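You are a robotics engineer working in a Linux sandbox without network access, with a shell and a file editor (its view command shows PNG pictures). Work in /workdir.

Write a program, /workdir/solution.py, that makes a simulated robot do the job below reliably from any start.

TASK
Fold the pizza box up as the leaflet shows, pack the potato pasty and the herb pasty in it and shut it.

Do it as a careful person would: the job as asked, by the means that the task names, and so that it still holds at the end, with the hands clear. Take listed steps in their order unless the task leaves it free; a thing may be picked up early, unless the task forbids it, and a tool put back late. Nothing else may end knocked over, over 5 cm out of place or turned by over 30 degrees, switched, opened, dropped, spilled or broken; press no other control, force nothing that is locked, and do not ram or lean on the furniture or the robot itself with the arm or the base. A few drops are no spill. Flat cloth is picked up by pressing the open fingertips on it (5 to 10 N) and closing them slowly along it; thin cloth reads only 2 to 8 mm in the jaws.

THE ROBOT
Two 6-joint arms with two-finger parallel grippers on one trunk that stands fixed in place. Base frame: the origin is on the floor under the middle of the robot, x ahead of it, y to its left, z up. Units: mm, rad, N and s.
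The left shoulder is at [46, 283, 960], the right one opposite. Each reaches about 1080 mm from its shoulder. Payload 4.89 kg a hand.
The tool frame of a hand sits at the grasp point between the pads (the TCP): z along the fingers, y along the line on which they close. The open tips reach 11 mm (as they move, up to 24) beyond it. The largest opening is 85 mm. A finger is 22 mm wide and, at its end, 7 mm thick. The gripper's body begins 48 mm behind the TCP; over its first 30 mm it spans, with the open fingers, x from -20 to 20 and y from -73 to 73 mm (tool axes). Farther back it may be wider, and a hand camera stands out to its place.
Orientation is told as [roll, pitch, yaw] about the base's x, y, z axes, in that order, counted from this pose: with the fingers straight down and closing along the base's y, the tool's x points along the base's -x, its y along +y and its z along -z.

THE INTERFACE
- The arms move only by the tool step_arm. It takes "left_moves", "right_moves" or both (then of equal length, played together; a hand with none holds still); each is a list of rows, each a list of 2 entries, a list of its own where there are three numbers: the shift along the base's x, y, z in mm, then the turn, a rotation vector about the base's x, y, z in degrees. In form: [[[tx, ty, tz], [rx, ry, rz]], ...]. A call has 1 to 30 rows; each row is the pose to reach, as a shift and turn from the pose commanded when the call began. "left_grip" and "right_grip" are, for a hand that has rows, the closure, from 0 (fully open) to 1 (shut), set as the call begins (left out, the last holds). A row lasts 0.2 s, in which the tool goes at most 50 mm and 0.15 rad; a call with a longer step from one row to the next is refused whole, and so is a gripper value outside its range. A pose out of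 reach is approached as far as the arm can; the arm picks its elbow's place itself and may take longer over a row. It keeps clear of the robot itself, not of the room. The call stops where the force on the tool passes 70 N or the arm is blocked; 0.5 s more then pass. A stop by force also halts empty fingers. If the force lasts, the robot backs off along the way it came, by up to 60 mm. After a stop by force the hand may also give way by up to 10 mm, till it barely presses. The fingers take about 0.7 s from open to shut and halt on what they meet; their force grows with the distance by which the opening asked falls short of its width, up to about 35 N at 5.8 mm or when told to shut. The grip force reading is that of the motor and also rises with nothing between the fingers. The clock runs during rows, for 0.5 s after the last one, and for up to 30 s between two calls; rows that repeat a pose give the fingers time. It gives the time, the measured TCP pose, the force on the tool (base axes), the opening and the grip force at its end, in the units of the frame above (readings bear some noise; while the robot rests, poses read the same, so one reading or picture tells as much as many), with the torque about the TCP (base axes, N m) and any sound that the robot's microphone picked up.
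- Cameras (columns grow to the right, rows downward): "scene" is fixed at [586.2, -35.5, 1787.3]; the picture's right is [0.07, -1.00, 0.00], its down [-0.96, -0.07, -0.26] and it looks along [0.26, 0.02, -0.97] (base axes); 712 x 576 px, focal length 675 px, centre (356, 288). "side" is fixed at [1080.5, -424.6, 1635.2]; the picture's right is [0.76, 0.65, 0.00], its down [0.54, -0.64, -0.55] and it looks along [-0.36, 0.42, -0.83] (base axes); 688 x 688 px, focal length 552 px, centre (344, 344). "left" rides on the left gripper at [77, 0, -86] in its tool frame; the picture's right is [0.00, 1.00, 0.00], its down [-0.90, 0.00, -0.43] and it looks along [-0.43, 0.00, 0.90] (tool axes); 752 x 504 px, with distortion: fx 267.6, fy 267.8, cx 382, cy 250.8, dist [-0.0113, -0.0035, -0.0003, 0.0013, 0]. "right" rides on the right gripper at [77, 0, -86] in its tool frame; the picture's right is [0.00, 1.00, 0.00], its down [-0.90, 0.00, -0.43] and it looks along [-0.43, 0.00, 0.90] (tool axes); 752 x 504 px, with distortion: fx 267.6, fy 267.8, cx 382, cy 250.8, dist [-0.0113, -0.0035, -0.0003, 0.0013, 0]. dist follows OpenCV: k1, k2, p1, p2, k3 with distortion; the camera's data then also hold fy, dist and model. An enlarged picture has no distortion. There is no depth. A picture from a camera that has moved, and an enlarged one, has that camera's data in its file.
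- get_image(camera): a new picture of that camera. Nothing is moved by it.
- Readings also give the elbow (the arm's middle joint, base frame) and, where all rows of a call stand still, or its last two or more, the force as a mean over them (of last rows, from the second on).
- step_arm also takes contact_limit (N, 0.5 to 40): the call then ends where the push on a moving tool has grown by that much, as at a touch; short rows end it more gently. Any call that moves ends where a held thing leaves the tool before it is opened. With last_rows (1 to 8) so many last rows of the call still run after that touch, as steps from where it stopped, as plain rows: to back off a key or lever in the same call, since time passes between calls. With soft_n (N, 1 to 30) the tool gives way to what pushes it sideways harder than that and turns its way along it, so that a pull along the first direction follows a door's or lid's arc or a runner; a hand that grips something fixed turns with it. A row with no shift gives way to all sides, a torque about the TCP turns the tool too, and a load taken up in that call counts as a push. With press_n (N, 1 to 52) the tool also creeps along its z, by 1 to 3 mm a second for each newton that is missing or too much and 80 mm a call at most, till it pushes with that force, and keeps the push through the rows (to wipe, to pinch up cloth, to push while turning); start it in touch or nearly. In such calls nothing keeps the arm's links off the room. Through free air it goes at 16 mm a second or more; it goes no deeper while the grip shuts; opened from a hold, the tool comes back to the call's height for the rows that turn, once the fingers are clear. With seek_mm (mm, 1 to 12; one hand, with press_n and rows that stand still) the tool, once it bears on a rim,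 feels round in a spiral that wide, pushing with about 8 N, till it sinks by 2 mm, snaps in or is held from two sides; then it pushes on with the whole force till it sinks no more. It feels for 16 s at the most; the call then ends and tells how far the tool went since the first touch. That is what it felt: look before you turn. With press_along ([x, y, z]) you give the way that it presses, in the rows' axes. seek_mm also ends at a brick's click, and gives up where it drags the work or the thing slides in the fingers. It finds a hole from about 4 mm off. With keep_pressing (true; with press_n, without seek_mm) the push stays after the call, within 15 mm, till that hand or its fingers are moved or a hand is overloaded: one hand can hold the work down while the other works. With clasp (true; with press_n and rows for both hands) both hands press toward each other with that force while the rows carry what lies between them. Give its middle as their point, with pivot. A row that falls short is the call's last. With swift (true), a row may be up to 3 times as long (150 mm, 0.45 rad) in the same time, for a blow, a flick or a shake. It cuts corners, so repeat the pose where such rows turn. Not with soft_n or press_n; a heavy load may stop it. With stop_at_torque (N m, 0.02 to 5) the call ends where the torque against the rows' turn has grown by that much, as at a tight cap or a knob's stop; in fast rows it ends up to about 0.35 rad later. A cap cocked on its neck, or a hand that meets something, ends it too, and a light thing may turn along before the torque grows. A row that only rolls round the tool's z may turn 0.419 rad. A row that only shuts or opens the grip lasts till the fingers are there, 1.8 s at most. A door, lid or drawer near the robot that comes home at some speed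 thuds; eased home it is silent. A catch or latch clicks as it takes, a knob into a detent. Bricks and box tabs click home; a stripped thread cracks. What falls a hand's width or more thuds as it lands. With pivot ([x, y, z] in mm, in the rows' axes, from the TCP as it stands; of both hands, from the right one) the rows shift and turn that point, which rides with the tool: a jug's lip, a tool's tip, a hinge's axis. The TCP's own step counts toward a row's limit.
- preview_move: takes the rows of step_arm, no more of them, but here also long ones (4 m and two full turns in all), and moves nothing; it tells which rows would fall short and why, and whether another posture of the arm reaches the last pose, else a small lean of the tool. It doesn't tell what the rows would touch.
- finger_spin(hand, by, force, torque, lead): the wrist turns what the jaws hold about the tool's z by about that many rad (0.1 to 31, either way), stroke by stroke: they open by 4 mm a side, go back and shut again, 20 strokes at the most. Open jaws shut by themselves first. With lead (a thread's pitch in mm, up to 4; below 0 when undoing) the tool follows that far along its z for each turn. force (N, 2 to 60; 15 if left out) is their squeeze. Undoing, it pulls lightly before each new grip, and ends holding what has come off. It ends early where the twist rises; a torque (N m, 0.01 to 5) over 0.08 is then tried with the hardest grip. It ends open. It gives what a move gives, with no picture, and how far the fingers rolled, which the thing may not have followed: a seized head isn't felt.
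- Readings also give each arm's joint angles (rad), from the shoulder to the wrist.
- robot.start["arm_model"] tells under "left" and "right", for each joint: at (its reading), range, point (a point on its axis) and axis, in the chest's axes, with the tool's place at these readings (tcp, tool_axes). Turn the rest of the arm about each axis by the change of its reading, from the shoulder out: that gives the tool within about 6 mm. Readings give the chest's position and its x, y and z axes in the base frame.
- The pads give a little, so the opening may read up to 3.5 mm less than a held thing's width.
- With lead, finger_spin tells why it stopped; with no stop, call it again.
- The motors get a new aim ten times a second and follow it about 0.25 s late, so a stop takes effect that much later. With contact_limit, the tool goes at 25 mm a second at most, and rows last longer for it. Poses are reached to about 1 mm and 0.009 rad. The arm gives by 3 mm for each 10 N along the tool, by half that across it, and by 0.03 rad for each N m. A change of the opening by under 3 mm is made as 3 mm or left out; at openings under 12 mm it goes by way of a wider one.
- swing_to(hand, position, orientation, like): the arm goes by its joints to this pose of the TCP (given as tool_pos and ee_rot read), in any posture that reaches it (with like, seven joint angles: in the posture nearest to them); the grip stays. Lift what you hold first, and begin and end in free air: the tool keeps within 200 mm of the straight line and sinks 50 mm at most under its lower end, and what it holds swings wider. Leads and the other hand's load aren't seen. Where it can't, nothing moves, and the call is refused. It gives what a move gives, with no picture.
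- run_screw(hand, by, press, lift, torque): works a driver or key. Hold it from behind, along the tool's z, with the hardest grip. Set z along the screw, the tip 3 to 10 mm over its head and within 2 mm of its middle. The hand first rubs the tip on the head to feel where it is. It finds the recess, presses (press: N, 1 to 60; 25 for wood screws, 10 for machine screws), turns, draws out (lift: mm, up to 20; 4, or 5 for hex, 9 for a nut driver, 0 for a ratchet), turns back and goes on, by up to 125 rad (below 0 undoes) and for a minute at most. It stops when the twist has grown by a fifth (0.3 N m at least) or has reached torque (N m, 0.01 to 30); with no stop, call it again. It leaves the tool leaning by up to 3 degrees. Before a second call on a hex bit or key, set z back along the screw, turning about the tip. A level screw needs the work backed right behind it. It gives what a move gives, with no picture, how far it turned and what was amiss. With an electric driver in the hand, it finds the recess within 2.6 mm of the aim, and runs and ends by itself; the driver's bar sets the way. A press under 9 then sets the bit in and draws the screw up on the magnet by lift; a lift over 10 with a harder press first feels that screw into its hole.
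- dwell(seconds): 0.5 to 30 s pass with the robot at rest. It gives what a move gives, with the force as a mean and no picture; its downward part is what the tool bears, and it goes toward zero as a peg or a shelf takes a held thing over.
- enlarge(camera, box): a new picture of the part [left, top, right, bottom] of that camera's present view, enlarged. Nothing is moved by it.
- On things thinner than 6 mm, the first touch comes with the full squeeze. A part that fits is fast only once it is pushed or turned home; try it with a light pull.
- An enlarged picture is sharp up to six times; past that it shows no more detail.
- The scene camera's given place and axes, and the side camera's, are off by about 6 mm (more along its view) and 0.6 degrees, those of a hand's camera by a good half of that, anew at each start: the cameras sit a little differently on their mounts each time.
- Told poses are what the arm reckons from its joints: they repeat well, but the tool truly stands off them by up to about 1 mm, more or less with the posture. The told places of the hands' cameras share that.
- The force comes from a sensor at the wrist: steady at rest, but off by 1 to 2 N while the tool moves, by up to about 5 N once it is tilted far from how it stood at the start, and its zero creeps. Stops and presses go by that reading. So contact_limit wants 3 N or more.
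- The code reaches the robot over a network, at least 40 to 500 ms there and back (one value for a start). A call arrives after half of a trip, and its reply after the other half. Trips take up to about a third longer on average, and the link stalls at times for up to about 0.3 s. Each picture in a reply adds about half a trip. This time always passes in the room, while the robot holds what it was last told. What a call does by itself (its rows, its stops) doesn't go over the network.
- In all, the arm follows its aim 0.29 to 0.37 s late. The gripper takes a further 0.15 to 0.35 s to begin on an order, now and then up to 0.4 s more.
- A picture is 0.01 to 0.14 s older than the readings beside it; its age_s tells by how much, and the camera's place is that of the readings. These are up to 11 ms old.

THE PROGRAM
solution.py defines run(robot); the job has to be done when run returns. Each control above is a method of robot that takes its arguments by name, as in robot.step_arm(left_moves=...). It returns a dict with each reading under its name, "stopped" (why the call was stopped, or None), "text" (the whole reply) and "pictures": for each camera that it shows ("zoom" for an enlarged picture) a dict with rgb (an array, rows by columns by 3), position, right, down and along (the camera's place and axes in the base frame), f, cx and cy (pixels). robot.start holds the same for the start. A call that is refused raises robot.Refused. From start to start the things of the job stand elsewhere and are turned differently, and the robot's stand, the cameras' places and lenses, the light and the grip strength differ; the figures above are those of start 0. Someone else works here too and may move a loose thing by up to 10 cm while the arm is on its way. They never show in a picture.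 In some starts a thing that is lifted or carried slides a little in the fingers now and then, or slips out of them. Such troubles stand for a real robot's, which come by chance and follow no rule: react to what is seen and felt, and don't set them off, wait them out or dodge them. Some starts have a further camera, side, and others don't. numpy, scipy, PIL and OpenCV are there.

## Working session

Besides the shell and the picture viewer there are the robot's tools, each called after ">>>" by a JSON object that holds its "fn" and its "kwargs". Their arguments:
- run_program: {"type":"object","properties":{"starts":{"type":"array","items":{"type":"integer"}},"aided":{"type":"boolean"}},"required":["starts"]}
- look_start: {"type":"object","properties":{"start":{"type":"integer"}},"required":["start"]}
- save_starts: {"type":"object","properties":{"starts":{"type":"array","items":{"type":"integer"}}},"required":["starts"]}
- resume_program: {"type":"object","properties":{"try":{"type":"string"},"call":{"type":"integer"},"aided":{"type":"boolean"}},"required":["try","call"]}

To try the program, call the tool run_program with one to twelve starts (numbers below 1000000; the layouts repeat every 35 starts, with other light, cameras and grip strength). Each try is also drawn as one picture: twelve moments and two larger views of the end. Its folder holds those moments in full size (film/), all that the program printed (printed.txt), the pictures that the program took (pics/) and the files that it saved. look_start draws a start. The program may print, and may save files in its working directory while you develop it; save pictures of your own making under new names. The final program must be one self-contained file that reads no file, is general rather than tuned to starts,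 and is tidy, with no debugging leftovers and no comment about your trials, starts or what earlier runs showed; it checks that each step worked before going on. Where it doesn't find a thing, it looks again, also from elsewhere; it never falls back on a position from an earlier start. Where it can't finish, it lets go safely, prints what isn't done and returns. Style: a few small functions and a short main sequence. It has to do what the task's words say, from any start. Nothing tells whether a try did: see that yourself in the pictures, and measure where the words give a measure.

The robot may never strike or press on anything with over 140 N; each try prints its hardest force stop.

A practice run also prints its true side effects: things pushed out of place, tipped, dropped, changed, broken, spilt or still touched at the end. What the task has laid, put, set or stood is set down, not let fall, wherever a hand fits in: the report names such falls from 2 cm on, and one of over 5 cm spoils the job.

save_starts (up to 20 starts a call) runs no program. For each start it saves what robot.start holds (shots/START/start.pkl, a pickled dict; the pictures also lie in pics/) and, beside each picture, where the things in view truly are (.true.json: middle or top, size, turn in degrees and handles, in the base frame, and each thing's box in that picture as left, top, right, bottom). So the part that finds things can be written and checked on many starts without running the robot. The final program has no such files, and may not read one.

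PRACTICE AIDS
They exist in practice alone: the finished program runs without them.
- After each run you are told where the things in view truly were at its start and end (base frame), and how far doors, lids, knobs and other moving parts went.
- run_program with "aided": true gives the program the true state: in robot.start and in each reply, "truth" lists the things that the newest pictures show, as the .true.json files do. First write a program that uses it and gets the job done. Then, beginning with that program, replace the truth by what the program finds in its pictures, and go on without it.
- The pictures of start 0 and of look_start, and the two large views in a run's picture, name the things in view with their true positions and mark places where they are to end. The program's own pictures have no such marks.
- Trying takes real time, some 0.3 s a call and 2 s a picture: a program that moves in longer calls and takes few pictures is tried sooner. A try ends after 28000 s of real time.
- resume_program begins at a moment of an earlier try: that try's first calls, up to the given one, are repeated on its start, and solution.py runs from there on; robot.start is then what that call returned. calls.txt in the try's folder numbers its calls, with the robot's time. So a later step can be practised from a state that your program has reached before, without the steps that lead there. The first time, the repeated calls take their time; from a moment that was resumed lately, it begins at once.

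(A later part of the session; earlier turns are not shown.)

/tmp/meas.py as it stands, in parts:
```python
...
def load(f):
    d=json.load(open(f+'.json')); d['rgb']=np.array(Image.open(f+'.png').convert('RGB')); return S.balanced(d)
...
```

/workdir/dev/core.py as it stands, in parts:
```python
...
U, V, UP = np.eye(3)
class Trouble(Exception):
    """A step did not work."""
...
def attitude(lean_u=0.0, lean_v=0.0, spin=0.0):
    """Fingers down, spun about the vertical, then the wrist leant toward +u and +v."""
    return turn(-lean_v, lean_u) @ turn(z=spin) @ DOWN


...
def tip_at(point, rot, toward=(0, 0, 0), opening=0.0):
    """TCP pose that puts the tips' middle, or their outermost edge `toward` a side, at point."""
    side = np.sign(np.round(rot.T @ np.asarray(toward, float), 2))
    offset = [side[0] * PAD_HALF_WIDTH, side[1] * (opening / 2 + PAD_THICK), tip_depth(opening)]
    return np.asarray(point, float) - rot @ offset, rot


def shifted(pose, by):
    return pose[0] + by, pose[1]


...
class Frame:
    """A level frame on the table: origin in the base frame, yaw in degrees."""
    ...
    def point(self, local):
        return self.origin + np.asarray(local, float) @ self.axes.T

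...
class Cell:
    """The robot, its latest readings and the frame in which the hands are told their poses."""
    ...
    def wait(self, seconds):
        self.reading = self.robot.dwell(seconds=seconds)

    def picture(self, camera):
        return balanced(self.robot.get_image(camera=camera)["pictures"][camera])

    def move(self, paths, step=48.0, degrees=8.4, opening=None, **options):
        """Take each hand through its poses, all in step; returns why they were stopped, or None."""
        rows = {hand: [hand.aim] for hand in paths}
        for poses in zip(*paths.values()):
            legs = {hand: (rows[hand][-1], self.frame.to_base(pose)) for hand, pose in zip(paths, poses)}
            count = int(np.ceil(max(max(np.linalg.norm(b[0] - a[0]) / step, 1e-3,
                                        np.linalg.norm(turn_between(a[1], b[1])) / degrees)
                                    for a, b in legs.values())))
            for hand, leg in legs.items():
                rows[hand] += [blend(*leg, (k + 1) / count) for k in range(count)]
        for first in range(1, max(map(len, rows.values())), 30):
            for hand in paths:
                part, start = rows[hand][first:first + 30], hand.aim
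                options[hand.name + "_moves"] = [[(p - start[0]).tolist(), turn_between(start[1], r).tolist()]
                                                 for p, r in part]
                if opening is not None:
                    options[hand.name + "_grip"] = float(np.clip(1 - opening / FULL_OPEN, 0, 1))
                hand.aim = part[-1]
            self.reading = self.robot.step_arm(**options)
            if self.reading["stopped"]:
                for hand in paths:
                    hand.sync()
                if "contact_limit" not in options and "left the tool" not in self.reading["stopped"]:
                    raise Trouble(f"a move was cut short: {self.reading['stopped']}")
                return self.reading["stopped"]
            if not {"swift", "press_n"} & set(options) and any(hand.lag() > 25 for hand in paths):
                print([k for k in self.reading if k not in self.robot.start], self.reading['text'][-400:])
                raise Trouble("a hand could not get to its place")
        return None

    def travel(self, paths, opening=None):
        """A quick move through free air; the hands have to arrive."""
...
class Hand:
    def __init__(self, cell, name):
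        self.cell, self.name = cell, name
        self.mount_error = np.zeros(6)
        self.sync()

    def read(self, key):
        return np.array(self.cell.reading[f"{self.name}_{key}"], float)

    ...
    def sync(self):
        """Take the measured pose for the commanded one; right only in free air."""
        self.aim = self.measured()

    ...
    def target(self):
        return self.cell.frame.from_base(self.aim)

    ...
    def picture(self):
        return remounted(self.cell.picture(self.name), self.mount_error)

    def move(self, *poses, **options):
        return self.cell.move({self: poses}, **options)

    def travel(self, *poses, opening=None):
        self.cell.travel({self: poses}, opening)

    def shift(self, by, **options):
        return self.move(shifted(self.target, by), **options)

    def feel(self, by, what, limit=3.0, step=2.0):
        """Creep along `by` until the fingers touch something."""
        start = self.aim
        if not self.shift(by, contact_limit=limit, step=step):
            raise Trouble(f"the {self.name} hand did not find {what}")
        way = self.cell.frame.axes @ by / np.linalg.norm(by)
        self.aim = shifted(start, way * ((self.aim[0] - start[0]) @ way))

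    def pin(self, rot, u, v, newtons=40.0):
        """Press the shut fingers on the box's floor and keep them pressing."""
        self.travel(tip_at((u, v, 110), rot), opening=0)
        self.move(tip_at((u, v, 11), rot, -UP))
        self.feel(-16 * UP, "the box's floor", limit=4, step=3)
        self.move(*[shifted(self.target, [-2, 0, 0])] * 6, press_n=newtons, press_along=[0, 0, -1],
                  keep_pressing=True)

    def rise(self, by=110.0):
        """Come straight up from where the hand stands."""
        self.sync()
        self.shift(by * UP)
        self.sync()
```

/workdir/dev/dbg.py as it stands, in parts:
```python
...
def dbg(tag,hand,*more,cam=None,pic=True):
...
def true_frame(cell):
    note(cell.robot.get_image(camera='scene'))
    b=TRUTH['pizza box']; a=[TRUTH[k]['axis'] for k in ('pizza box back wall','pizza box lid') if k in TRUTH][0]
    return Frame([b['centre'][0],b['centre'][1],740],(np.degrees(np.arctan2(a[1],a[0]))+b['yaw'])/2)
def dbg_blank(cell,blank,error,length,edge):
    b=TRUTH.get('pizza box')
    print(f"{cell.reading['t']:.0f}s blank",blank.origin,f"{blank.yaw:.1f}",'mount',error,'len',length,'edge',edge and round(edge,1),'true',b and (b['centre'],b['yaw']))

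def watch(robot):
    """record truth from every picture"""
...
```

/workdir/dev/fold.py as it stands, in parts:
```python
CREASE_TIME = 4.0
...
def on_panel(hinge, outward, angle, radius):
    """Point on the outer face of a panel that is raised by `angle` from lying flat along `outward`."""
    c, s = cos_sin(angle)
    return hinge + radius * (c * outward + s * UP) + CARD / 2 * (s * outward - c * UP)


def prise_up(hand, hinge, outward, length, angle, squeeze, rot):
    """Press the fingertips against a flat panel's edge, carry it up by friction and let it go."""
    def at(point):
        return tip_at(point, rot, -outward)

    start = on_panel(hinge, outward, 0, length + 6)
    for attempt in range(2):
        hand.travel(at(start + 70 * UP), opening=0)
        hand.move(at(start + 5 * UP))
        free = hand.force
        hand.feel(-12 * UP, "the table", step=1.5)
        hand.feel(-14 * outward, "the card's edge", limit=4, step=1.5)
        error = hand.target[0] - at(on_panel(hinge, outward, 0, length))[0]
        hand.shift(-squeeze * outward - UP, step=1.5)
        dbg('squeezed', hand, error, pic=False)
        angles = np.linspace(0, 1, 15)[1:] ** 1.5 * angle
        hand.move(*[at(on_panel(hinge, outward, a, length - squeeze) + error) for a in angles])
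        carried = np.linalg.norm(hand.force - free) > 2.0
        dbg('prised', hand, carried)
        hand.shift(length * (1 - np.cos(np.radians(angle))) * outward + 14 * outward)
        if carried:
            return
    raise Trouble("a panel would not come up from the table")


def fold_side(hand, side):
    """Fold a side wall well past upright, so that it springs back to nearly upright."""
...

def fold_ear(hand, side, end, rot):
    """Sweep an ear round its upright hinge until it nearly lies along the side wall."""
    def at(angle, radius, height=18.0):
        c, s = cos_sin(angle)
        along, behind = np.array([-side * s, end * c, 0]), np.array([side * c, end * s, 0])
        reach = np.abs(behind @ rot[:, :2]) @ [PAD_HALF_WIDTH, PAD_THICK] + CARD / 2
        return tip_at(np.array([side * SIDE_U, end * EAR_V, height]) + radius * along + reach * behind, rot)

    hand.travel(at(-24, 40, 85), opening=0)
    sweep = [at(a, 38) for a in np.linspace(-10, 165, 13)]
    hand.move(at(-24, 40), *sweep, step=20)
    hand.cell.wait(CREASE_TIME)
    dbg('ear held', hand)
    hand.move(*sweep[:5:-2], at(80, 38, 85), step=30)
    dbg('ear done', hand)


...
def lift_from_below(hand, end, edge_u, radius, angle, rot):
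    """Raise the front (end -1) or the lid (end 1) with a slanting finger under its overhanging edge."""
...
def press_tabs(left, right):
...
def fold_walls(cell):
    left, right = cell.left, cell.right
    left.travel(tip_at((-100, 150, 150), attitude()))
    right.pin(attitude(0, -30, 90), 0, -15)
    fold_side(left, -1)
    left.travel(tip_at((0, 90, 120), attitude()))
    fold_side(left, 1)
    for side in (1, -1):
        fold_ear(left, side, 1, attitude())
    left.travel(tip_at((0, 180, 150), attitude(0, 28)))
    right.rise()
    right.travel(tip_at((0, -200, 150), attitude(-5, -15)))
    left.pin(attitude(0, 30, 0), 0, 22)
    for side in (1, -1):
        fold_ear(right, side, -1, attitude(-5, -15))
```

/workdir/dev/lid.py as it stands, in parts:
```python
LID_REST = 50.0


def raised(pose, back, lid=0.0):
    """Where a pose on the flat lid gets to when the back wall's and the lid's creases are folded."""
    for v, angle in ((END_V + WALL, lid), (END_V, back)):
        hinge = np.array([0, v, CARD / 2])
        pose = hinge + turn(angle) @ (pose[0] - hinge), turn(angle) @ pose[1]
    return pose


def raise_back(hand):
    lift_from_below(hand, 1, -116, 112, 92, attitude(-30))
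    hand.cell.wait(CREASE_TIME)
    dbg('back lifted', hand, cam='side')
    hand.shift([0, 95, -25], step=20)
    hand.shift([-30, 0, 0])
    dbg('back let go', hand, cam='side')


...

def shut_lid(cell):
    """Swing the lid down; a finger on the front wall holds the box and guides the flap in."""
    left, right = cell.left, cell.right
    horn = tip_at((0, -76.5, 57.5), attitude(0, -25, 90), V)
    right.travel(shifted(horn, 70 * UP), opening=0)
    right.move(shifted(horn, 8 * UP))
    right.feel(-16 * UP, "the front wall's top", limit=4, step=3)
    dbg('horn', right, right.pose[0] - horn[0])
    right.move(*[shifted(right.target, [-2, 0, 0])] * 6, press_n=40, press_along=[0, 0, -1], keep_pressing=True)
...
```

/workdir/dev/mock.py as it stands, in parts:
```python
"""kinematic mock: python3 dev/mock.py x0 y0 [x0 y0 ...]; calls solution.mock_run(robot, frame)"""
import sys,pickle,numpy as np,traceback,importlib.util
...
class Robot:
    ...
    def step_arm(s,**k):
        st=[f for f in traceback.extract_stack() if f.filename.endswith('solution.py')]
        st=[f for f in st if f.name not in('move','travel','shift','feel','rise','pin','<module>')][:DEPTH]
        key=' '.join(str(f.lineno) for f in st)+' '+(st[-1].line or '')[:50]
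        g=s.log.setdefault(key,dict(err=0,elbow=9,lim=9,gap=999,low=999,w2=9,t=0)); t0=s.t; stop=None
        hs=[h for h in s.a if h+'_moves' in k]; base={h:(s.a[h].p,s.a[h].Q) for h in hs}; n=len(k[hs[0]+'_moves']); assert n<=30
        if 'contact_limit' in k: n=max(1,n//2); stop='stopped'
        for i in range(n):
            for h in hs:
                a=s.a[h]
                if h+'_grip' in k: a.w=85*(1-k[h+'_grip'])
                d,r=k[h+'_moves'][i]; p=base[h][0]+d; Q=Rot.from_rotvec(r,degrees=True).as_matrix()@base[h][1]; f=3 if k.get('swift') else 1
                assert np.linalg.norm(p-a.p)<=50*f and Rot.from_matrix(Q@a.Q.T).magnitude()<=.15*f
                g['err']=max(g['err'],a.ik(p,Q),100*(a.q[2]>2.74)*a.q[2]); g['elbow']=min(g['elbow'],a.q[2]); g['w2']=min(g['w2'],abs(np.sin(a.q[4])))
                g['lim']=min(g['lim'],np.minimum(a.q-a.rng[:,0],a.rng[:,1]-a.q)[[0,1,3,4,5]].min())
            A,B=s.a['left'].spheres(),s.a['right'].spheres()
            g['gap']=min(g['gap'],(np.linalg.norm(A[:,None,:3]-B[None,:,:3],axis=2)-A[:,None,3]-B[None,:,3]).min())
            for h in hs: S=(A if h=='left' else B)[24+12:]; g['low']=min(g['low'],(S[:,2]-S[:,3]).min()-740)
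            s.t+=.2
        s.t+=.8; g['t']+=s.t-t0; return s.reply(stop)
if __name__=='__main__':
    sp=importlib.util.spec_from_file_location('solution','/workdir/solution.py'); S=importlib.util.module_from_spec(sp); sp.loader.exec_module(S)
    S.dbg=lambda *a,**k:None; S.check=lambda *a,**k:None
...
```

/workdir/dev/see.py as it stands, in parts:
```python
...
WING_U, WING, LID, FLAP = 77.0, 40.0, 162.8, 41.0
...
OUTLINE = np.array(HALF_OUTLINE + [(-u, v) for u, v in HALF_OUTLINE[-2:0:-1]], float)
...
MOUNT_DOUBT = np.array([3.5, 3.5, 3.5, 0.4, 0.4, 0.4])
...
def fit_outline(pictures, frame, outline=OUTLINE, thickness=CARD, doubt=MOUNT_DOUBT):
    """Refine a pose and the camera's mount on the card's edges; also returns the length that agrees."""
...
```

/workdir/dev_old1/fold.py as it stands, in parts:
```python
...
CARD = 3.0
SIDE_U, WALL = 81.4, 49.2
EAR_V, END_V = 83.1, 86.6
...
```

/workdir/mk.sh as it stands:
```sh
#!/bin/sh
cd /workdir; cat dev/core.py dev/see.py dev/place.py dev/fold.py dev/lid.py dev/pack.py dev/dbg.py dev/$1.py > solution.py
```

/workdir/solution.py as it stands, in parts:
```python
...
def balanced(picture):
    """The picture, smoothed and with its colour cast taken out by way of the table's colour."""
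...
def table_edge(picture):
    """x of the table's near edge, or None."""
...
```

```bash
cd /workdir; cp -r dev dev_old2; python3 - <<'E'
import re
p='dev/core.py'; s=open(p).read()
s=s.replace("""                print([k for k in self.reading if k not in self.robot.start], self.reading['text'][-400:])
""","")
s=s.replace("""        self.sync()
        self.shift(by * UP)
""","""        self.sync()
        self.shift(by * UP, swift=True)
""")
s=s.replace('''    def pin(self, rot, u, v, newtons=40.0):
        """Press the shut fingers on the box's floor and keep them pressing."""
        self.travel(tip_at((u, v, 110), rot), opening=0)
        self.move(tip_at((u, v, 11), rot, -UP))
        self.feel(-16 * UP, "the box's floor", limit=4, step=3)
        self.move(*[shifted(self.target, [-2, 0, 0])] * 6, press_n=newtons, press_along=[0, 0, -1],
                  keep_pressing=True)
''','''    def press(self, newtons, what):
        """Feel down for something just below the fingers, press on it and keep pressing."""
        self.feel(-16 * UP, what, limit=4, step=3)
        self.move(*[shifted(self.target, [-2, 0, 0])] * 6, press_n=newtons, press_along=[0, 0, -1],
                  keep_pressing=True)

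    def pin(self, rot, u, v, newtons=40.0):
        """Hold the box down by its floor."""
        self.travel(tip_at((u, v, 110), rot), opening=0)
        self.move(tip_at((u, v, 11), rot, -UP))
        self.press(newtons, "the box's floor")
''')
open(p,'w').write(s)

p='dev/fold.py'; s=open(p).read()
a=s.index('def prise_up'); b=s.index('def fold_ear')
s=s[:a]+'''def prise_up(hand, hinge, outward, length, rot):
    """Press the fingertips against a flat panel's edge, carry it up by friction and let it go."""
    def at(point):
        return tip_at(point, rot, -outward)

    start = on_panel(hinge, outward, 0, length + 7)
    for squeeze in (6, 7, 5, 8, 6, 9):
        hand.travel(at(start + 60 * UP), opening=0)
        hand.move(at(start + 5 * UP))
        free = hand.force
        hand.feel(-12 * UP, "the table", step=1.5)
        hand.feel(-16 * outward, "the card's edge", limit=4, step=1.5)
        error = hand.target[0] - at(on_panel(hinge, outward, 0, length))[0] - 2 * UP
        hand.shift(-squeeze * outward - 2 * UP, step=1.5)
        dbg('squeezed', hand, error, pic=False)
        angles = np.linspace(0, 1, 15)[1:] ** 1.5 * 38
        hand.move(*[at(on_panel(hinge, outward, a, length - squeeze) + error) for a in angles])
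        carried = (hand.force - free) @ outward > 2.5
        dbg('prised', hand, carried)
        hand.shift(28 * outward)
        if carried:
            return
    raise Trouble("a panel would not come up from the table")


def fold_panel(hand, hinge, outward, length, angle):
    """Fold a flat panel well past upright, as it springs back by nearly half."""
    sideways, below = abs(outward[0]), 10.0
    spin, first = -90 * outward[1], 0 if outward[0] < 0 else 13
    rot = attitude(spin=spin)
    if first:
        prise_up(hand, hinge, outward, length, rot)
    else:
        hand.travel(tip_at(on_panel(hinge, outward, 0, length + 10) + 90 * UP, rot, -outward), opening=0)
    path = [on_panel(hinge, outward, first, length + 8)]
    path += [on_panel(hinge, outward, a, length - np.interp(a, [40, 80], [5, 0])) for a in np.linspace(first, 90, 12)]
    poses = [tip_at(np.maximum(p - below * UP, [-np.inf, -np.inf, 2 if first else -below]), rot, -outward) for p in path]
    hand.move(poses[0])
    hand.move(*poses[1:], step=8)
    over = [tip_at(on_panel(hinge, outward, a, length - below) + sideways * (a - 90) * 0.6 * V,
                   attitude(0, sideways * (a - 90) * 0.3, spin), -outward)
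            for a in np.linspace(98, angle, 7)]
    hand.move(*over)
    hand.cell.wait(CREASE_TIME)
    dbg('panel held', hand)
    hand.move(*over[::-2], shifted(over[0], 12 * outward + 30 * UP), shifted(over[0], 12 * outward + 70 * UP))
    dbg('panel done', hand)


'''+s[b:]
s=s.replace("fold_side(left, -1)","fold_panel(left, np.array([-SIDE_U, 0, CARD / 2]), -U, WALL, 140)").replace("fold_side(left, 1)","fold_panel(left, np.array([SIDE_U, 0, CARD / 2]), U, WALL, 140)")
open(p,'w').write(s)

p='dev/lid.py'; s=open(p).read()
a=s.index('def raise_back'); b=s.index('def shut_lid')
s=s[:a]+'''def raise_back(cell):
    """Fold the back wall up, with the lid on it."""
    left, right = cell.left, cell.right
    left.travel(tip_at((-100, 200, 170), attitude()))
    right.pin(attitude(0, -20), 0, 20, 48)
    lift_from_below(left, 1, -116, 112, 92, attitude(-30))
    dbg('back lifted', left, cam='side')
    left.shift([0, 95, -25], step=20)
    left.shift([-30, 0, 0])
    left.travel(tip_at((-150, 300, 170), attitude()))
    right.rise()
    dbg('back let go', left, cam='side')


def fold_lid(cell):
    """Hold the lid on the table and fold its wings and its flap in."""
    left, right = cell.left, cell.right
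    rot = attitude(0, -30, 90)
    descent = [tip_at(raised(((0, 200, 11), rot), back)[0], rot, -UP) for back in np.linspace(64, 0, 9)]
    right.travel(shifted(descent[0], -30 * V), opening=0)
    right.move(*descent, step=12)
    right.press(40, "the lid")
    dbg('lid pinned', right, cam='side')
    fold_panel(left, np.array([-WING_U, 215, CARD / 2]), -U, WING, 158)
    left.travel(tip_at((0, 300, 120), attitude()))
    fold_panel(left, np.array([WING_U, 215, CARD / 2]), U, WING, 158)
    left.travel(tip_at((30, 330, 110), attitude()))
    fold_panel(left, np.array([0, END_V + WALL + LID, CARD / 2]), V, FLAP, 112)
    left.travel(tip_at((0, 380, 120), attitude(0, 20, -90)))
    right.rise()
    dbg('lid folded', right, cam='side')


'''+s[b:]
s=s.replace("LID_REST = 50.0\n\n\n","")
open(p,'w').write(s)
E
cat > dev/t6.py <<'E'
def go(cell):
    raise_back(cell)
    fold_lid(cell)
def mock_run(robot):
    cell=Cell(robot); cell.frame=true_frame(cell); go(cell); shut_lid(cell)
def main(robot):
    cell=Cell(watch(robot)); cell.frame=Frame([634.2,169.7,740],0.87); cell.edge=579.6
    press_tabs(cell.left,cell.right)
    go(cell)
E
./mk.sh t6; D=4 python3 dev/mock.py 616 170 735 170 2>&1 | cut -c1-190
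```

```text
771 768 653 left.travel(tip_at((-100, 200, 170), attitude()) el1.86 lim1.4 s1.0 gap479 low242 | el1.77 lim1.4 s1.0 gap479 low242 1s
771 768 654 right.pin(attitude(0, -20), 0, 20, 48)           el1.26 lim1.0 s1.0 gap109 low80 | el0.80 lim0.8 s1.0 gap109 low80 4s
771 768 654 184 self.feel(-16 * UP, what, limit=4, step=3)   el1.28 lim1.0 s1.0 gap141 low72 | el0.83 lim0.8 s1.0 gap141 low72 1s
771 768 654 185 self.move(*[shifted(self.target, [-2, 0, 0]) el1.29 lim1.0 s1.0 gap143 low72 | el0.84 lim0.8 s1.0 gap143 low72 2s
771 768 655 535 hand.travel(shifted(below, [-20, 0, 80]), op el2.45 lim1.2 s1.0 gap147 low101 | el2.14 lim1.4 s1.0 gap147 low101 1s
771 768 655 536 hand.move(shifted(below, -22 * U))           el2.71 lim0.8 s1.0 gap149 low21 | el2.39 lim1.2 s1.0 gap149 low21 1s
771 768 655 537 hand.move(below, step=12)                    el2.65 lim0.8 s1.0 gap149 low21 | el2.33 lim1.2 s1.0 gap149 low21 1s
771 768 655 538 hand.move(*map(at, np.linspace(0, angle, 16) el2.55 lim0.9 s1.0 gap57 low25 | el2.25 lim1.2 s1.0 gap57 low25 4s
771 768 657 left.shift([0, 95, -25], step=20)                el2.58 lim1.3 s1.0 gap70 low105 | el2.27 lim1.4 s1.0 gap70 low105 2s
771 768 658 left.shift([-30, 0, 0])                          el2.73 lim1.3 s1.0 gap140 low105 | el2.40 lim1.4 s1.0 gap140 low105 1s
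771 768 659 left.travel(tip_at((-150, 300, 170), attitude()) el2.24 lim1.4 s1.0 gap175 low162 | el1.94 lim1.4 s1.0 gap175 low162 1s
771 768 660 right.rise()                                     el1.24 lim1.1 s1.0 gap223 low109 | el0.78 lim0.9 s1.0 gap223 low109 1s
771 769 669 right.travel(shifted(descent[0], -30 * V), openi el1.12 lim1.1 s0.9 gap186 low158 | el0.61 lim0.8 s0.9 gap186 low158 2s
771 769 670 right.move(*descent, step=12)                    el0.72 lim0.7 s0.9 gap146 low61 | ERR240 el0.03 lim0.2 s0.9 gap139 low-138 5s
771 769 671 184 self.feel(-16 * UP, what, limit=4, step=3)   el0.72 lim0.7 s0.9 gap157 low53 | ERR225 el0.03 lim0.2 s0.9 gap197 low-150 1s
771 769 671 185 self.move(*[shifted(self.target, [-2, 0, 0]) el0.73 lim0.7 s0.9 gap158 low53 | ERR218 el0.33 lim0.4 s0.9 gap186 low-31 2s
771 769 673 481 hand.travel(tip_at(on_panel(hinge, outward,  el2.29 lim1.4 s1.0 gap70 low162 | el1.98 lim1.4 s1.0 gap89 low162 1s
771 769 673 485 hand.move(poses[0])                          el2.35 lim1.4 s1.0 gap48 low62 | el2.02 lim1.4 s1.0 gap53 low62 1s
771 769 673 486 hand.move(*poses[1:], step=8)                el2.24 lim1.4 s1.0 gap10 low62 | el1.90 lim1.4 s1.0 gap42 low62 3s
771 769 673 490 hand.move(*over)                             el2.14 lim1.4 s1.0 gap9 low80 | el1.79 lim1.3 s0.9 gap48 low80 2s
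771 769 673 493 hand.move(*over[::-2], shifted(over[0], 12 * el2.14 lim1.4 s1.0 gap9 low80 | el1.79 lim1.3 s0.9 gap48 low80 2s
771 769 674 left.travel(tip_at((0, 300, 120), attitude()))   el1.91 lim1.4 s1.0 gap48 low183 | el1.54 lim1.4 s1.0 gap105 low183 1s
771 769 675 479 prise_up(hand, hinge, outward, length, rot)  el1.53 lim1.2 s1.0 gap15 low69 | el1.03 lim1.0 s1.0 gap84 low69 24s
771 769 675 485 hand.move(poses[0])                          el1.56 lim1.2 s1.0 gap18 low74 | el1.08 lim1.0 s1.0 gap88 low74 1s
771 769 675 486 hand.move(*poses[1:], step=8)                el1.58 lim1.2 s1.0 gap11 low74 | el1.11 lim1.0 s1.0 gap84 low74 3s
771 769 675 490 hand.move(*over)                             el1.72 lim1.3 s0.9 gap12 low80 | el1.29 lim1.1 s0.9 gap92 low80 2s
771 769 675 493 hand.move(*over[::-2], shifted(over[0], 12 * el1.63 lim1.3 s0.9 gap12 low80 | el1.19 lim1.1 s0.9 gap92 low80 2s
771 769 676 left.travel(tip_at((30, 330, 110), attitude()))  el1.74 lim1.4 s1.0 gap66 low178 | el1.32 lim1.3 s1.0 gap137 low178 1s
771 769 677 479 prise_up(hand, hinge, outward, length, rot)  el1.84 lim1.0 s1.0 gap105 low69 | el1.46 lim1.1 s1.0 gap176 low69 13s
771 769 677 485 hand.move(poses[0])                          el1.97 lim1.1 s1.0 gap127 low74 | el1.59 lim1.1 s1.0 gap194 low74 1s
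771 769 677 486 hand.move(*poses[1:], step=8)                el1.97 lim1.1 s1.0 gap85 low74 | el1.59 lim1.1 s1.0 gap158 low74 3s
771 769 677 490 hand.move(*over)                             el1.98 lim1.1 s1.0 gap73 low103 | el1.60 lim1.2 s1.0 gap147 low103 2s
771 769 677 493 hand.move(*over[::-2], shifted(over[0], 12 * el1.92 lim1.1 s1.0 gap73 low103 | el1.55 lim1.2 s1.0 gap147 low103 2s
771 769 678 left.travel(tip_at((0, 380, 120), attitude(0, 20 el1.78 lim0.8 s1.0 gap151 low182 | el1.41 lim1.0 s1.0 gap210 low182 1s
771 769 679 right.rise()                                     el0.69 lim0.8 s0.9 gap153 low90 | ERR194 el0.03 lim0.3 s0.9 gap179 low-88 1s
771 687 right.travel(shifted(horn, 70 * UP), opening=0)      el0.95 lim1.0 s0.9 gap212 low167 | el0.25 lim0.6 s0.9 gap212 low167 2s
771 688 right.move(shifted(horn, 8 * UP))                    el1.58 lim1.3 s0.9 gap449 low117 | el1.19 lim1.1 s0.9 gap449 low117 1s
771 689 right.feel(-16 * UP, "the front wall's top", limit   el1.59 lim1.2 s0.9 gap453 low109 | el1.21 lim1.0 s0.9 gap453 low109 1s
771 691 right.move(*[shifted(right.target, [-2, 0, 0])] *    el1.60 lim1.2 s0.9 gap453 low109 | el1.22 lim1.1 s0.9 gap453 low109 2s
771 701 left.travel(shifted(rising[0], [0, 25, 0]), openin   el1.85 lim0.9 s1.0 gap390 low101 | el1.48 lim1.0 s1.0 gap390 low101 1s
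771 702 left.move(*rising)                                   el1.83 lim1.0 s0.9 gap194 low101 | el1.46 lim1.1 s0.9 gap194 low101 3s
771 705 left.move(*[at(90, lid) for lid in angles], step=1   el1.84 lim1.3 s0.8 gap25 low101 | el1.47 lim1.2 s0.8 gap25 low101 8s
771 708 right.move(shifted(right.target, [0, -6, 5]), shif   el1.61 lim1.3 s0.9 gap30 low114 | el1.23 lim1.1 s0.9 gap30 low114 2s
771 710 left.move(at(90, 86), at(90, 89), step=4)            el1.94 lim1.4 s0.8 gap60 low87 | el1.57 lim1.2 s0.8 gap60 low87 2s
771 712 left.move(*[left.target] * 8, press_n=15, press_al   el1.95 lim1.4 s0.8 gap61 low87 | el1.57 lim1.2 s0.8 gap61 low87 2s
771 714 left.rise()                                          el1.87 lim1.5 s0.8 gap60 low124 | el1.50 lim1.3 s0.8 gap60 low124 1s
```

```bash
cd /workdir; cat > /tmp/sc.py <<'E'
import sys,itertools,importlib.util,numpy as np
sys.path.insert(0,'/workdir/dev'); import mock as M
src=open('/workdir/solution.py').read()
def trial(x,y,subs,entry):
    s=src
    for a,b in subs: assert a in s,a; s=s.replace(a,b)
    open('/tmp/x_solution.py','w').write(s)
    sp=importlib.util.spec_from_file_location('solution','/tmp/x_solution.py'); S=importlib.util.module_from_spec(sp); sp.loader.exec_module(S)
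    S.dbg=lambda *a,**k:None
    r=M.Robot(); c=S.Cell(r); c.frame=S.Frame([x,y,740],0); c.edge=x-52
    try: entry(S,c)
    except Exception as e: return 'EXC '+repr(e)[:30]
    L=list(r.log.values()); return f"err{max(g['err'] for g in L):.0f} el{min(g['elbow'] for g in L):.2f} gap{min(g['gap'] for g in L):.0f}"
if __name__=='__main__':
  def entry(S,c):
    c.left.travel(S.tip_at((-150,300,170),S.attitude())); S.fold_lid(c)
  for v,lu,lv,sp in [(180,0,-38,90),(180,-12,-35,90),(180,-20,-30,90),(195,0,-42,90),(195,-12,-38,90),(180,0,-45,90),(180,-10,-40,0)]:
    print(v,lu,lv,sp,[trial(x,170,[("rot = attitude(0, -30, 90)\n    descent",f"rot = attitude({lu},{lv},{sp})\n    descent"),("(0, 200, 11)",f"(0,{v},11)")],entry) for x in (616,680,735)],flush=True)
E
python3 /tmp/sc.py; python3 - <<'E'
import json,numpy as np
for i in range(20):
    T={}
    for c in('scene','side','left','right'):
        try:
            t=json.load(open(f'/workdir/shots/{i}/pics/000_{c}.true.json'))
        except: continue
        for x in t['things']: T[x['name']]=x
    print(i,[ (T[k]['centre'][:2],T[k]['yaw']) for k in('pizza box','potato pasty','herb pasty') if k in T])
E
```

```text
180 0 -38 90 ["EXC IndexError('list index out of ", "EXC IndexError('list index out of ", "EXC IndexError('list index out of "]
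180 -12 -35 90 ["EXC IndexError('list index out of ", "EXC IndexError('list index out of ", "EXC IndexError('list index out of "]
180 -20 -30 90 ["EXC IndexError('list index out of ", "EXC IndexError('list index out of ", "EXC IndexError('list index out of "]
195 0 -42 90 ["EXC IndexError('list index out of ", "EXC IndexError('list index out of ", "EXC IndexError('list index out of "]
195 -12 -38 90 ["EXC IndexError('list index out of ", "EXC IndexError('list index out of ", "EXC IndexError('list index out of "]
180 0 -45 90 ["EXC IndexError('list index out of ", "EXC IndexError('list index out of ", "EXC IndexError('list index out of "]
180 -10 -40 0 ["EXC IndexError('list index out of ", "EXC IndexError('list index out of ", "EXC IndexError('list index out of "]
0 [([786.0, 38.0], 4.0), ([869.0, -239.0], -105.0), ([963.0, -274.0], -114.0)]
1 [([779.0, 158.0], 0.0), ([814.0, -204.0], 32.0), ([769.0, -115.0], 23.0)]
2 [([802.0, 175.0], 20.0), ([861.0, -200.0], 56.0), ([782.0, -138.0], 47.0)]
3 [([753.0, 183.0], -14.0), ([913.0, -200.0], 110.0), ([816.0, -227.0], 101.0)]
4 [([796.0, 174.0], 13.0), ([979.0, -122.0], 129.0), ([896.0, -178.0], 120.0)]
5 [([777.0, 70.0], -17.0), ([935.0, -233.0], 87.0), ([836.0, -220.0], 78.0)]
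6 [([803.0, 95.0], 27.0), ([945.0, -269.0], 72.0), ([852.0, -230.0], 63.0)]
7 [([785.0, 49.0], -20.0), ([1017.0, -207.0], 114.0), ([923.0, -240.0], 105.0)]
8 [([769.0, -17.0], -29.0), ([994.0, -292.0], 71.0), ([902.0, -251.0], 62.0)]
9 [([731.0, -38.0], -5.0), ([815.0, -323.0], 161.0), ([775.0, -415.0], 152.0)]
10 [([793.0, 204.0], 4.0), ([997.0, -175.0], -118.0), ([1081.0, -229.0], -127.0)]
11 [([830.0, 186.0], 0.0), ([854.0, -156.0], -169.0), ([865.0, -256.0], -178.0)]
12 [([852.0, 187.0], 17.0), ([892.0, -249.0], 99.0), ([792.0, -256.0], 90.0)]
13 [([750.0, 110.0], 39.0), ([811.0, -197.0], 162.0), ([772.0, -289.0], 153.0)]
14 [([804.0, 46.0], 5.0), ([848.0, -280.0], -75.0), ([947.0, -262.0], -84.0)]
15 [([828.0, 238.0], 50.0), ([817.0, -87.0], -62.0), ([909.0, -48.0], -71.0)]
16 [([843.0, 187.0], 35.0), ([772.0, -97.0], -129.0), ([844.0, -167.0], -138.0)]
17 [([803.0, 240.0], 9.0), ([735.0, -180.0], -33.0), ([796.0, -101.0], -42.0)]
18 [([831.0, 213.0], -9.0), ([855.0, -117.0], -135.0), ([919.0, -193.0], -144.0)]
19 [([742.0, 262.0], 1.0), ([868.0, -164.0], 52.0), ([795.0, -96.0], 43.0)]
```

```bash
cd /workdir; sed -i "s/key=' '.join(str(f.lineno) for f in st)+' '+(st\[-1\].line or '')\[:50\]/key=' '.join(str(f.lineno) for f in st)+' '+((st[-1].line or '')[:50] if st else '')/" dev/mock.py; cp /tmp/sc.py dev/sc.py; python3 /tmp/sc.py; python3 - <<'E'
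import pickle,numpy as np,importlib.util
sp=importlib.util.spec_from_file_location('solution','/workdir/solution.py'); S=importlib.util.module_from_spec(sp); sp.loader.exec_module(S)
print([round(S.table_edge(S.balanced(pickle.load(open(f'/workdir/shots/{i}/start.pkl','rb'))['pictures']['scene'])) or 0) for i in range(20)])
E
```

```text
180 0 -38 90 ['err0 el0.93 gap29', 'err0 el0.66 gap29', 'err0 el0.20 gap29']
180 -12 -35 90 ['err0 el1.01 gap23', 'err0 el0.77 gap23', 'err0 el0.47 gap23']
180 -20 -30 90 ['err0 el1.02 gap9', 'err0 el0.80 gap9', 'err0 el0.53 gap9']
195 0 -42 90 ['err0 el0.91 gap23', 'err0 el0.63 gap23', 'err0 el0.10 gap23']
195 -12 -38 90 ['err0 el0.97 gap18', 'err0 el0.73 gap18', 'err0 el0.40 gap18']
180 0 -45 90 ['err0 el1.00 gap39', 'err0 el0.74 gap39', 'err0 el0.40 gap39']
180 -10 -40 0 ['err0 el1.03 gap16', 'err0 el0.80 gap16', 'err0 el0.50 gap16']
[589, 576, 629, 642, 571, 581, 627, 568, 632, 593, 633, 578, 677, 593, 571, 614, 572, 567, 676, 575]
```

```bash
cd /workdir; python3 - <<'E'
p='dev/lid.py'; s=open(p).read()
s=s.replace('''def raise_back(cell):
    """Fold the back wall up, with the lid on it."""
    left, right = cell.left, cell.right
    left.travel(tip_at((-100, 200, 170), attitude()))
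    right.pin(attitude(0, -20), 0, 20, 48)
''','''def slide_tray(cell, by):
    """Draw the box along the table under the right hand's fingertips, which then keep holding it."""
    hand = cell.right
    hand.pin(attitude(0, -20), 0, 10, 22)
    hand.move(shifted(hand.target, by), step=15, press_n=22, press_along=[0, 0, -1])
    hand.move(*[hand.target] * 5, press_n=45, press_along=[0, 0, -1], keep_pressing=True)
    cell.frame = Frame(cell.frame.point(0.9 * np.array(by)), cell.frame.yaw)
    dbg('slid', hand)


def locate(cell, outline, height, spot, least):
    """Correct the box's frame by one of its outlines, seen from the left hand."""
    frame, hand = cell.frame, cell.left
    for aside in (0, 40, -40):
        hand.travel((np.add(spot, [aside, 0, abs(aside)]), attitude()), opening=0)
        found, _, length = fit_outline([hand.picture()], Frame(frame.origin + height * UP, frame.yaw), outline,
                                       doubt=MOUNT_DOUBT / 20)
        dbg_blank(cell, found, _, length, None)
        if length > least:
            cell.frame = Frame(found.origin - height * UP, found.yaw)
            return
    raise Trouble("the box is not where it was left")


def raise_back(cell):
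    """Fold the back wall up, with the lid on it."""
    left, right = cell.left, cell.right
    left.travel(tip_at((-100, 200, 170), attitude()))
    slide_tray(cell, [0, -80, 0])
''')
s=s.replace("""    dbg('lid pinned', right, cam='side')
""","""    dbg('lid pinned', right, cam='side')
    locate(cell, OUTLINE[OUTLINE[:, 1] > 140], 0, (20, 300, 170), 150)
""")
open(p,'w').write(s)
E
cat > dev/t6.py <<'E'
def go(cell):
    raise_back(cell)
    fold_lid(cell)
def mock_run(robot):
    global locate
    locate=lambda cell,o,h,spot,l: cell.left.travel((np.array(spot,float),attitude()))
    cell=Cell(robot); cell.frame=true_frame(cell); go(cell); shut_lid(cell)
def main(robot):
    cell=Cell(watch(robot)); cell.frame=Frame([634.2,169.7,740],0.87); cell.edge=579.6
    cell.left.mount_error=np.array([2.7,.8,3.2,.3,.1,0])
    press_tabs(cell.left,cell.right)
    go(cell)
E
./mk.sh t6; D=4 python3 dev/mock.py 616 170 735 170 2>&1 | cut -c12-190 | awk 'NR<50'
```

```text
 left.travel(tip_at((-100, 200, 170), attitude()) el1.86 lim1.4 s1.0 gap479 low242 | el1.77 lim1.4 s1.0 gap479 low242 1s
 653 hand.pin(attitude(0, -20), 0, 10, 22)        el1.28 lim1.0 s1.0 gap116 low72 | el0.84 lim0.8 s1.0 gap116 low72 7s
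 654 hand.move(shifted(hand.target, by), step=15, el1.35 lim1.1 s1.0 gap159 low72 | el0.93 lim0.9 s0.9 gap159 low72 2s
 655 hand.move(*[hand.target] * 5, press_n=45, pr el1.52 lim1.1 s1.0 gap213 low72 | el1.12 lim1.0 s0.9 gap213 low72 2s
 535 hand.travel(shifted(below, [-20, 0, 80]), op el2.33 lim1.3 s1.0 gap162 low101 | el2.02 lim1.4 s1.0 gap162 low101 1s
 536 hand.move(shifted(below, -22 * U))           el2.65 lim0.9 s1.0 gap164 low21 | el2.34 lim1.2 s1.0 gap164 low21 1s
 537 hand.move(below, step=12)                    el2.59 lim0.9 s1.0 gap164 low21 | el2.28 lim1.2 s1.0 gap164 low21 1s
 538 hand.move(*map(at, np.linspace(0, angle, 16) el2.45 lim1.0 s1.0 gap70 low25 | el2.16 lim1.3 s1.0 gap70 low25 4s
 left.shift([0, 95, -25], step=20)                el2.48 lim1.3 s1.0 gap82 low105 | el2.19 lim1.3 s1.0 gap82 low105 2s
 left.shift([-30, 0, 0])                          el2.66 lim1.3 s1.0 gap155 low105 | el2.36 lim1.4 s1.0 gap155 low105 1s
 left.travel(tip_at((-150, 300, 170), attitude()) el2.24 lim1.4 s1.0 gap190 low162 | el1.94 lim1.4 s1.0 gap190 low162 1s
 right.rise()                                     el1.47 lim1.2 s1.0 gap238 low109 | el1.07 lim1.0 s0.9 gap238 low109 1s
 right.travel(shifted(descent[0], -30 * V), openi el1.34 lim1.2 s0.9 gap189 low158 | el0.91 lim1.0 s0.9 gap189 low158 2s
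 right.move(*descent, step=12)                    el1.04 lim0.9 s0.9 gap146 low61 | el0.48 lim0.6 s0.9 gap146 low61 5s
 184 self.feel(-16 * UP, what, limit=4, step=3)   el1.04 lim0.9 s0.9 gap156 low53 | el0.48 lim0.6 s0.9 gap155 low53 1s
 185 self.move(*[shifted(self.target, [-2, 0, 0]) el1.05 lim0.9 s0.9 gap157 low53 | el0.49 lim0.6 s0.9 gap156 low53 2s
 797 locate=lambda cell,o,h,spot,l: cell.left.tra el1.83 lim1.4 s1.0 gap92 low218 | el1.45 lim1.4 s1.0 gap92 low218 1s
 481 hand.travel(tip_at(on_panel(hinge, outward,  el2.00 lim1.4 s1.0 gap54 low162 | el1.64 lim1.4 s1.0 gap53 low162 1s
 485 hand.move(poses[0])                          el2.32 lim1.4 s1.0 gap48 low62 | el2.00 lim1.4 s1.0 gap48 low62 1s
 486 hand.move(*poses[1:], step=8)                el2.21 lim1.4 s1.0 gap10 low62 | el1.87 lim1.4 s1.0 gap10 low62 3s
 490 hand.move(*over)                             el2.17 lim1.4 s0.9 gap9 low80 | el1.82 lim1.3 s0.9 gap9 low80 2s
 493 hand.move(*over[::-2], shifted(over[0], 12 * el2.17 lim1.4 s0.9 gap9 low80 | el1.82 lim1.3 s0.9 gap9 low80 2s
 left.travel(tip_at((0, 300, 120), attitude()))   el1.92 lim1.4 s1.0 gap48 low183 | el1.54 lim1.4 s1.0 gap48 low183 1s
 479 prise_up(hand, hinge, outward, length, rot)  el1.50 lim1.2 s1.0 gap15 low69 | el1.00 lim0.9 s1.0 gap15 low69 12s
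 485 hand.move(poses[0])                          el1.54 lim1.2 s1.0 gap18 low74 | el1.05 lim1.0 s1.0 gap18 low74 1s
 486 hand.move(*poses[1:], step=8)                el1.56 lim1.2 s1.0 gap11 low74 | el1.08 lim1.0 s1.0 gap11 low74 3s
 490 hand.move(*over)                             el1.70 lim1.3 s0.9 gap12 low80 | el1.27 lim1.1 s0.9 gap12 low80 2s
 493 hand.move(*over[::-2], shifted(over[0], 12 * el1.61 lim1.3 s0.9 gap12 low80 | el1.17 lim1.1 s0.9 gap12 low80 2s
 left.travel(tip_at((30, 330, 110), attitude()))  el1.74 lim1.4 s1.0 gap66 low178 | el1.32 lim1.3 s1.0 gap66 low178 1s
 479 prise_up(hand, hinge, outward, length, rot)  el1.86 lim1.2 s1.0 gap105 low69 | el1.47 lim1.2 s1.0 gap105 low69 13s
 485 hand.move(poses[0])                          el2.00 lim1.2 s1.0 gap127 low74 | el1.62 lim1.2 s1.0 gap127 low74 1s
 486 hand.move(*poses[1:], step=8)                el1.99 lim1.2 s1.0 gap85 low74 | el1.61 lim1.2 s1.0 gap85 low74 3s
 490 hand.move(*over)                             el1.99 lim1.3 s1.0 gap73 low103 | el1.61 lim1.3 s1.0 gap73 low103 2s
 493 hand.move(*over[::-2], shifted(over[0], 12 * el1.94 lim1.2 s1.0 gap73 low103 | el1.56 lim1.3 s1.0 gap73 low103 2s
 left.travel(tip_at((0, 380, 120), attitude(0, 20 el1.86 lim1.0 s1.0 gap151 low182 | el1.49 lim1.0 s0.9 gap151 low182 1s
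 right.rise()                                     el1.02 lim0.9 s0.9 gap153 low90 | el0.43 lim0.7 s0.9 gap153 low90 1s
ht.travel(shifted(horn, 70 * UP), opening=0)      el1.20 lim1.1 s0.9 gap212 low167 | el0.73 lim0.9 s0.9 gap212 low167 2s
ht.move(shifted(horn, 8 * UP))                    el1.71 lim1.3 s0.9 gap449 low117 | el1.33 lim1.1 s0.9 gap449 low117 1s
ht.feel(-16 * UP, "the front wall's top", limit   el1.73 lim1.3 s0.9 gap453 low109 | el1.35 lim1.1 s0.9 gap453 low109 1s
ht.move(*[shifted(right.target, [-2, 0, 0])] *    el1.73 lim1.3 s0.9 gap453 low109 | el1.36 lim1.1 s0.9 gap453 low109 2s
t.travel(shifted(rising[0], [0, 25, 0]), openin   el1.92 lim1.0 s0.9 gap390 low101 | el1.54 lim1.1 s0.9 gap390 low101 1s
t.move(*rising)                                   el1.81 lim1.1 s0.9 gap194 low101 | el1.43 lim1.2 s0.9 gap194 low101 3s
t.move(*[at(90, lid) for lid in angles], step=1   el1.81 lim1.4 s0.8 gap25 low101 | el1.44 lim1.2 s0.8 gap25 low101 8s
ht.move(shifted(right.target, [0, -6, 5]), shif   el1.74 lim1.3 s0.9 gap30 low114 | el1.36 lim1.1 s0.9 gap30 low114 2s
t.move(at(90, 86), at(90, 89), step=4)            el1.88 lim1.4 s0.8 gap60 low87 | el1.50 lim1.2 s0.8 gap60 low87 2s
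t.move(*[left.target] * 8, press_n=15, press_al   el1.88 lim1.4 s0.8 gap61 low87 | el1.51 lim1.2 s0.8 gap61 low87 2s
t.rise()                                          el1.82 lim1.4 s0.8 gap60 low124 | el1.44 lim1.2 s0.8 gap60 low124 1s
```

```bash
cd /workdir; sed -i 's/    rot = attitude(0, -30, 90)$/    rot = attitude(0, -35, 90)/; s/(0, 200, 11)/(0, 196, 11)/' dev/lid.py; ./mk.sh t6; D=4 python3 dev/mock.py 616 170 735 170 2>&1 | cut -c12-190 | awk 'NR>12 && NR<29' | grep -o 'gap[0-9-]*' | tr '\n' ' '
```

```text
gap197 gap197 gap156 gap156 gap168 gap168 gap170 gap170 gap109 gap109 gap67 gap67 gap53 gap53 gap15 gap15 gap17 gap17 gap17 gap17 gap65 gap65 gap27 gap26 gap28 gap28 gap18 gap18 gap20 gap20 gap20 gap20 
```

>>> {"fn": "resume_program", "kwargs": {"try": "024_start0", "call": 130, "aided": true}}

```text
start 0: the program ran to its end; ended at 358 s after 76 calls; force stops 0; side effects: none; picture: runs/030_start0/film.png
truly, at the start (base frame, mm): pizza box middle [786.0, 38.0, 741.0], turned 4.0 degrees; potato pasty middle [869.0, -239.0, 763.0], turned -105.0 degrees; pizza box inside top [786.0, 40.0, 743.0], turned 4.0 degrees; herb pasty middle [963.0, -274.0, 763.0], turned -114.0 degrees; pizza box left lid wing middle [673.0, 251.0, 741.0], turned to 0.0 degrees (shut 90.0, open 0.0); pizza box left back ear middle [672.0, 140.0, 741.0], turned to 0.0 degrees (shut 90.0, open 0.0); pizza box lid middle [769.0, 255.0, 741.0], turned to 0.0 degrees (shut 90.0, open 0.0); pizza box back wall middle [778.0, 149.0, 741.0], turned to -0.0 degrees (shut 90.0, open 0.0); pizza box left side middle [680.0, 30.0, 741.0], turned to 0.0 degrees (shut 90.0, open 0.0); pizza box lid flap middle [762.0, 356.0, 741.0], turned to 0.0 degrees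 (shut 90.0, open 0.0); pizza box left front ear middle [689.0, -82.0, 741.0], turned to -0.0 degrees (shut 90.0, open 0.0); pizza box inner wall middle [799.0, -128.0, 741.0], turned to 0.0 degrees (shut 90.0, open 0.0); pizza box right lid wing middle [865.0, 265.0, 741.0], turned to 0.0 degrees (shut 90.0, open 0.0)
truly, at the end (base frame, mm): pizza box middle [636.0, 99.0, 741.0], turned 0.0 degrees; potato pasty middle [869.0, -239.0, 763.0], turned -105.0 degrees; pizza box inside top [636.0, 100.0, 743.0], turned 0.0 degrees; herb pasty middle [963.0, -274.0, 763.0], turned -114.0 degrees; pizza box lid middle [634.0, 301.0, 803.0], turned to -0.3 degrees (shut 90.0, open 0.0); pizza box left lid wing middle [557.0, 294.0, 821.0], turned to 90.1 degrees (shut 90.0, open 0.0); pizza box lid flap middle [634.0, 372.0, 861.0], turned to 63.0 degrees (shut 90.0, open 0.0); pizza box right lid wing middle [711.0, 295.0, 821.0], turned to 90.3 degrees (shut 90.0, open 0.0); pizza box back wall middle [635.0, 207.0, 753.0], turned to 28.1 degrees (shut 90.0, open 0.0); pizza box left back ear middle [581.0, 181.0, 766.0], turned to 91.8 degrees (shut 90.0, open 0.0); pizza box right back ear middle [689.0, 182.0, 766.0], turned to 89.9 degrees (shut 90.0, open 0.0); pizza box left side middle [555.0, 98.0, 766.0], turned to 90.0 degrees (shut 90.0, open 0.0); pizza box right side middle [717.0, 99.0, 766.0], turned to 90.2 degrees (shut 90.0, open 0.0); pizza box wall top middle [637.0, 15.0, 790.0], turned to 93.3 degrees (shut 90.0, open 0.0); pizza box front wall middle [637.0, 12.0, 766.0], turned to 89.4 degrees (shut 90.0, open 0.0)
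truly, parts that move: pizza box left lid wing turns from 90 (shut) to 0 (open) degrees: 0 at the start, 0 to 154.7 on the way, 90.1 at the end; pizza box left back ear turns from 90 (shut) to 0 (open) degrees: 0 at the start, 0 to 91.8 on the way, 91.8 at the end; pizza box lid turns from 90 (shut) to 0 (open) degrees: 0 at the start, -1 to 4.4 on the way, -0.3 at the end; pizza box back wall turns from 90 (shut) to 0 (open) degrees: -0 at the start, -0.3 to 90.5 on the way, 28.1 at the end; pizza box left side turns from 90 (shut) to 0 (open) degrees: 0 at the start, 0 to 91.7 on the way, 90 at the end; pizza box lid flap turns from 90 (shut) to 0 (open) degrees: 0 at the start, 0 to 110.2 on the way, 63 at the end; pizza box left front ear turns from 90 (shut) to 0 (open) degrees: -0 at the start, -0 to 89.6 on the way, 89.6 at the end; pizza box inner wall turns from 90 (shut) to 0 (open) degrees: 0 at the start, 0 to 110.5 on the way, 85.8 at the end
as was asked; the commanded pose now lies on the row's line, as far along as the tool got"] []
277s lid pinned: e=[ 2.  -0.5 -0.9] F=[-4.3 -4.  40.3] w=0.0 box [ 1 10 39] 1 tilt26 Ls=90 Rs=90 Lbe=92 Rbe=90 F=89 T=93 I=86 B=26 Lw=2
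280s blank [635.2  99.  740. ] 0.6 mount [-0.  0. -0. -0. -0. -0.] len 295.0 edge None true ([636.0, 108.0, 779.0], 1.0)
294s panel held: e=[1.1 0.1 1.4] F=[-1.7 -3.1  4.5] w=0.0 box [ 1  9 39] 0 tilt26 Ls=90 Rs=90 Lbe=92 Rbe=90 F=89 T=93 I=86 B=26 Lw=155
296s panel done: e=[1.1 0.1 0.2] F=[-1.  -0.8  0.4] w=0.0 box [ 1  9 39] 0 tilt26 Ls=90 Rs=90 Lbe=92 Rbe=90 F=89 T=93 I=86 B=26 Lw=90
  304s EXTRA ["stopped in row 7 (left hand)=the force on the tool changed by as much as was asked; the commanded pose now lies on the row's line, as far along as the tool got"] []
  306s EXTRA ["stopped in row 7 (left hand)=the force on the tool changed by as much as was asked; the commanded pose now lies on the row's line, as far along as the tool got"] []
308s squeezed: e=[5.7 0.3 2. ] F=[15.2 -2.3  0.6] w=0.0   [ 2.3 -0.  -2.9]
312s prised: e=[5.4 0.6 3.3] F=[15.9 -2.3  4.1] w=0.0 box [ 1  9 39] 0 tilt26 Ls=90 Rs=90 Lbe=92 Rbe=90 F=89 T=93 I=86 B=26 Lw=90 Rw=33 True
324s panel held: e=[0.9 0.4 1.8] F=[ 1.2 -2.9  4. ] w=0.0 box [ 1  9 39] 0 tilt26 Ls=90 Rs=90 Lbe=92 Rbe=90 F=89 T=93 I=86 B=26 Lw=90 Rw=155
326s panel done: e=[-0.2  0.7  0.1] F=[-0.6  0.   0.4] w=0.0 box [ 1  9 39] 0 tilt26 Ls=90 Rs=90 Lbe=92 Rbe=90 F=89 T=93 I=86 B=26 Lw=90 Rw=90
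  332s EXTRA ["stopped in row 6 (left hand)=the force on the tool changed by as much as was asked; the commanded pose now lies on the row's line, as far along as the tool got"] []
  334s EXTRA ["stopped in row 8 (left hand)=the force on the tool changed by as much as was asked; the commanded pose now lies on the row's line, as far along as the tool got"] []
336s squeezed: e=[0.2 5.6 2.1] F=[-1.8 15.2  5. ] w=0.0   [-0.  -0.1 -2.6]
340s prised: e=[0.2 5.8 2.1] F=[-3.  16.7  6.2] w=0.0 box [ 1  9 39] 0 tilt26 Ls=90 Rs=90 Lbe=92 Rbe=90 F=89 T=93 I=86 B=26 Lw=90 Rw=90 flap=33 True
352s panel held: e=[0.4 0.5 0.1] F=[-1.5  3.2  0.6] w=0.0 box [ 1  9 39] 0 tilt26 Ls=90 Rs=90 Lbe=92 Rbe=90 F=89 T=93 I=86 B=26 Lw=90 Rw=90 flap=110
354s panel done: e=[-0.1 -0.3 -0.2] F=[-0.2 -0.1  0.3] w=0.0 box [ 1  9 39] 0 tilt26 Ls=90 Rs=90 Lbe=92 Rbe=90 F=89 T=93 I=86 B=26 Lw=90 Rw=90 flap=63
358s lid folded: e=[0. 0. 0.] F=[ 0.6  1.5 -0.4] w=0.0 box [1 0 1] 0 Ls=90 Rs=90 Lbe=92 Rbe=90 F=89 T=93 I=86 B=28 Lw=90 Rw=90 flap=63
```

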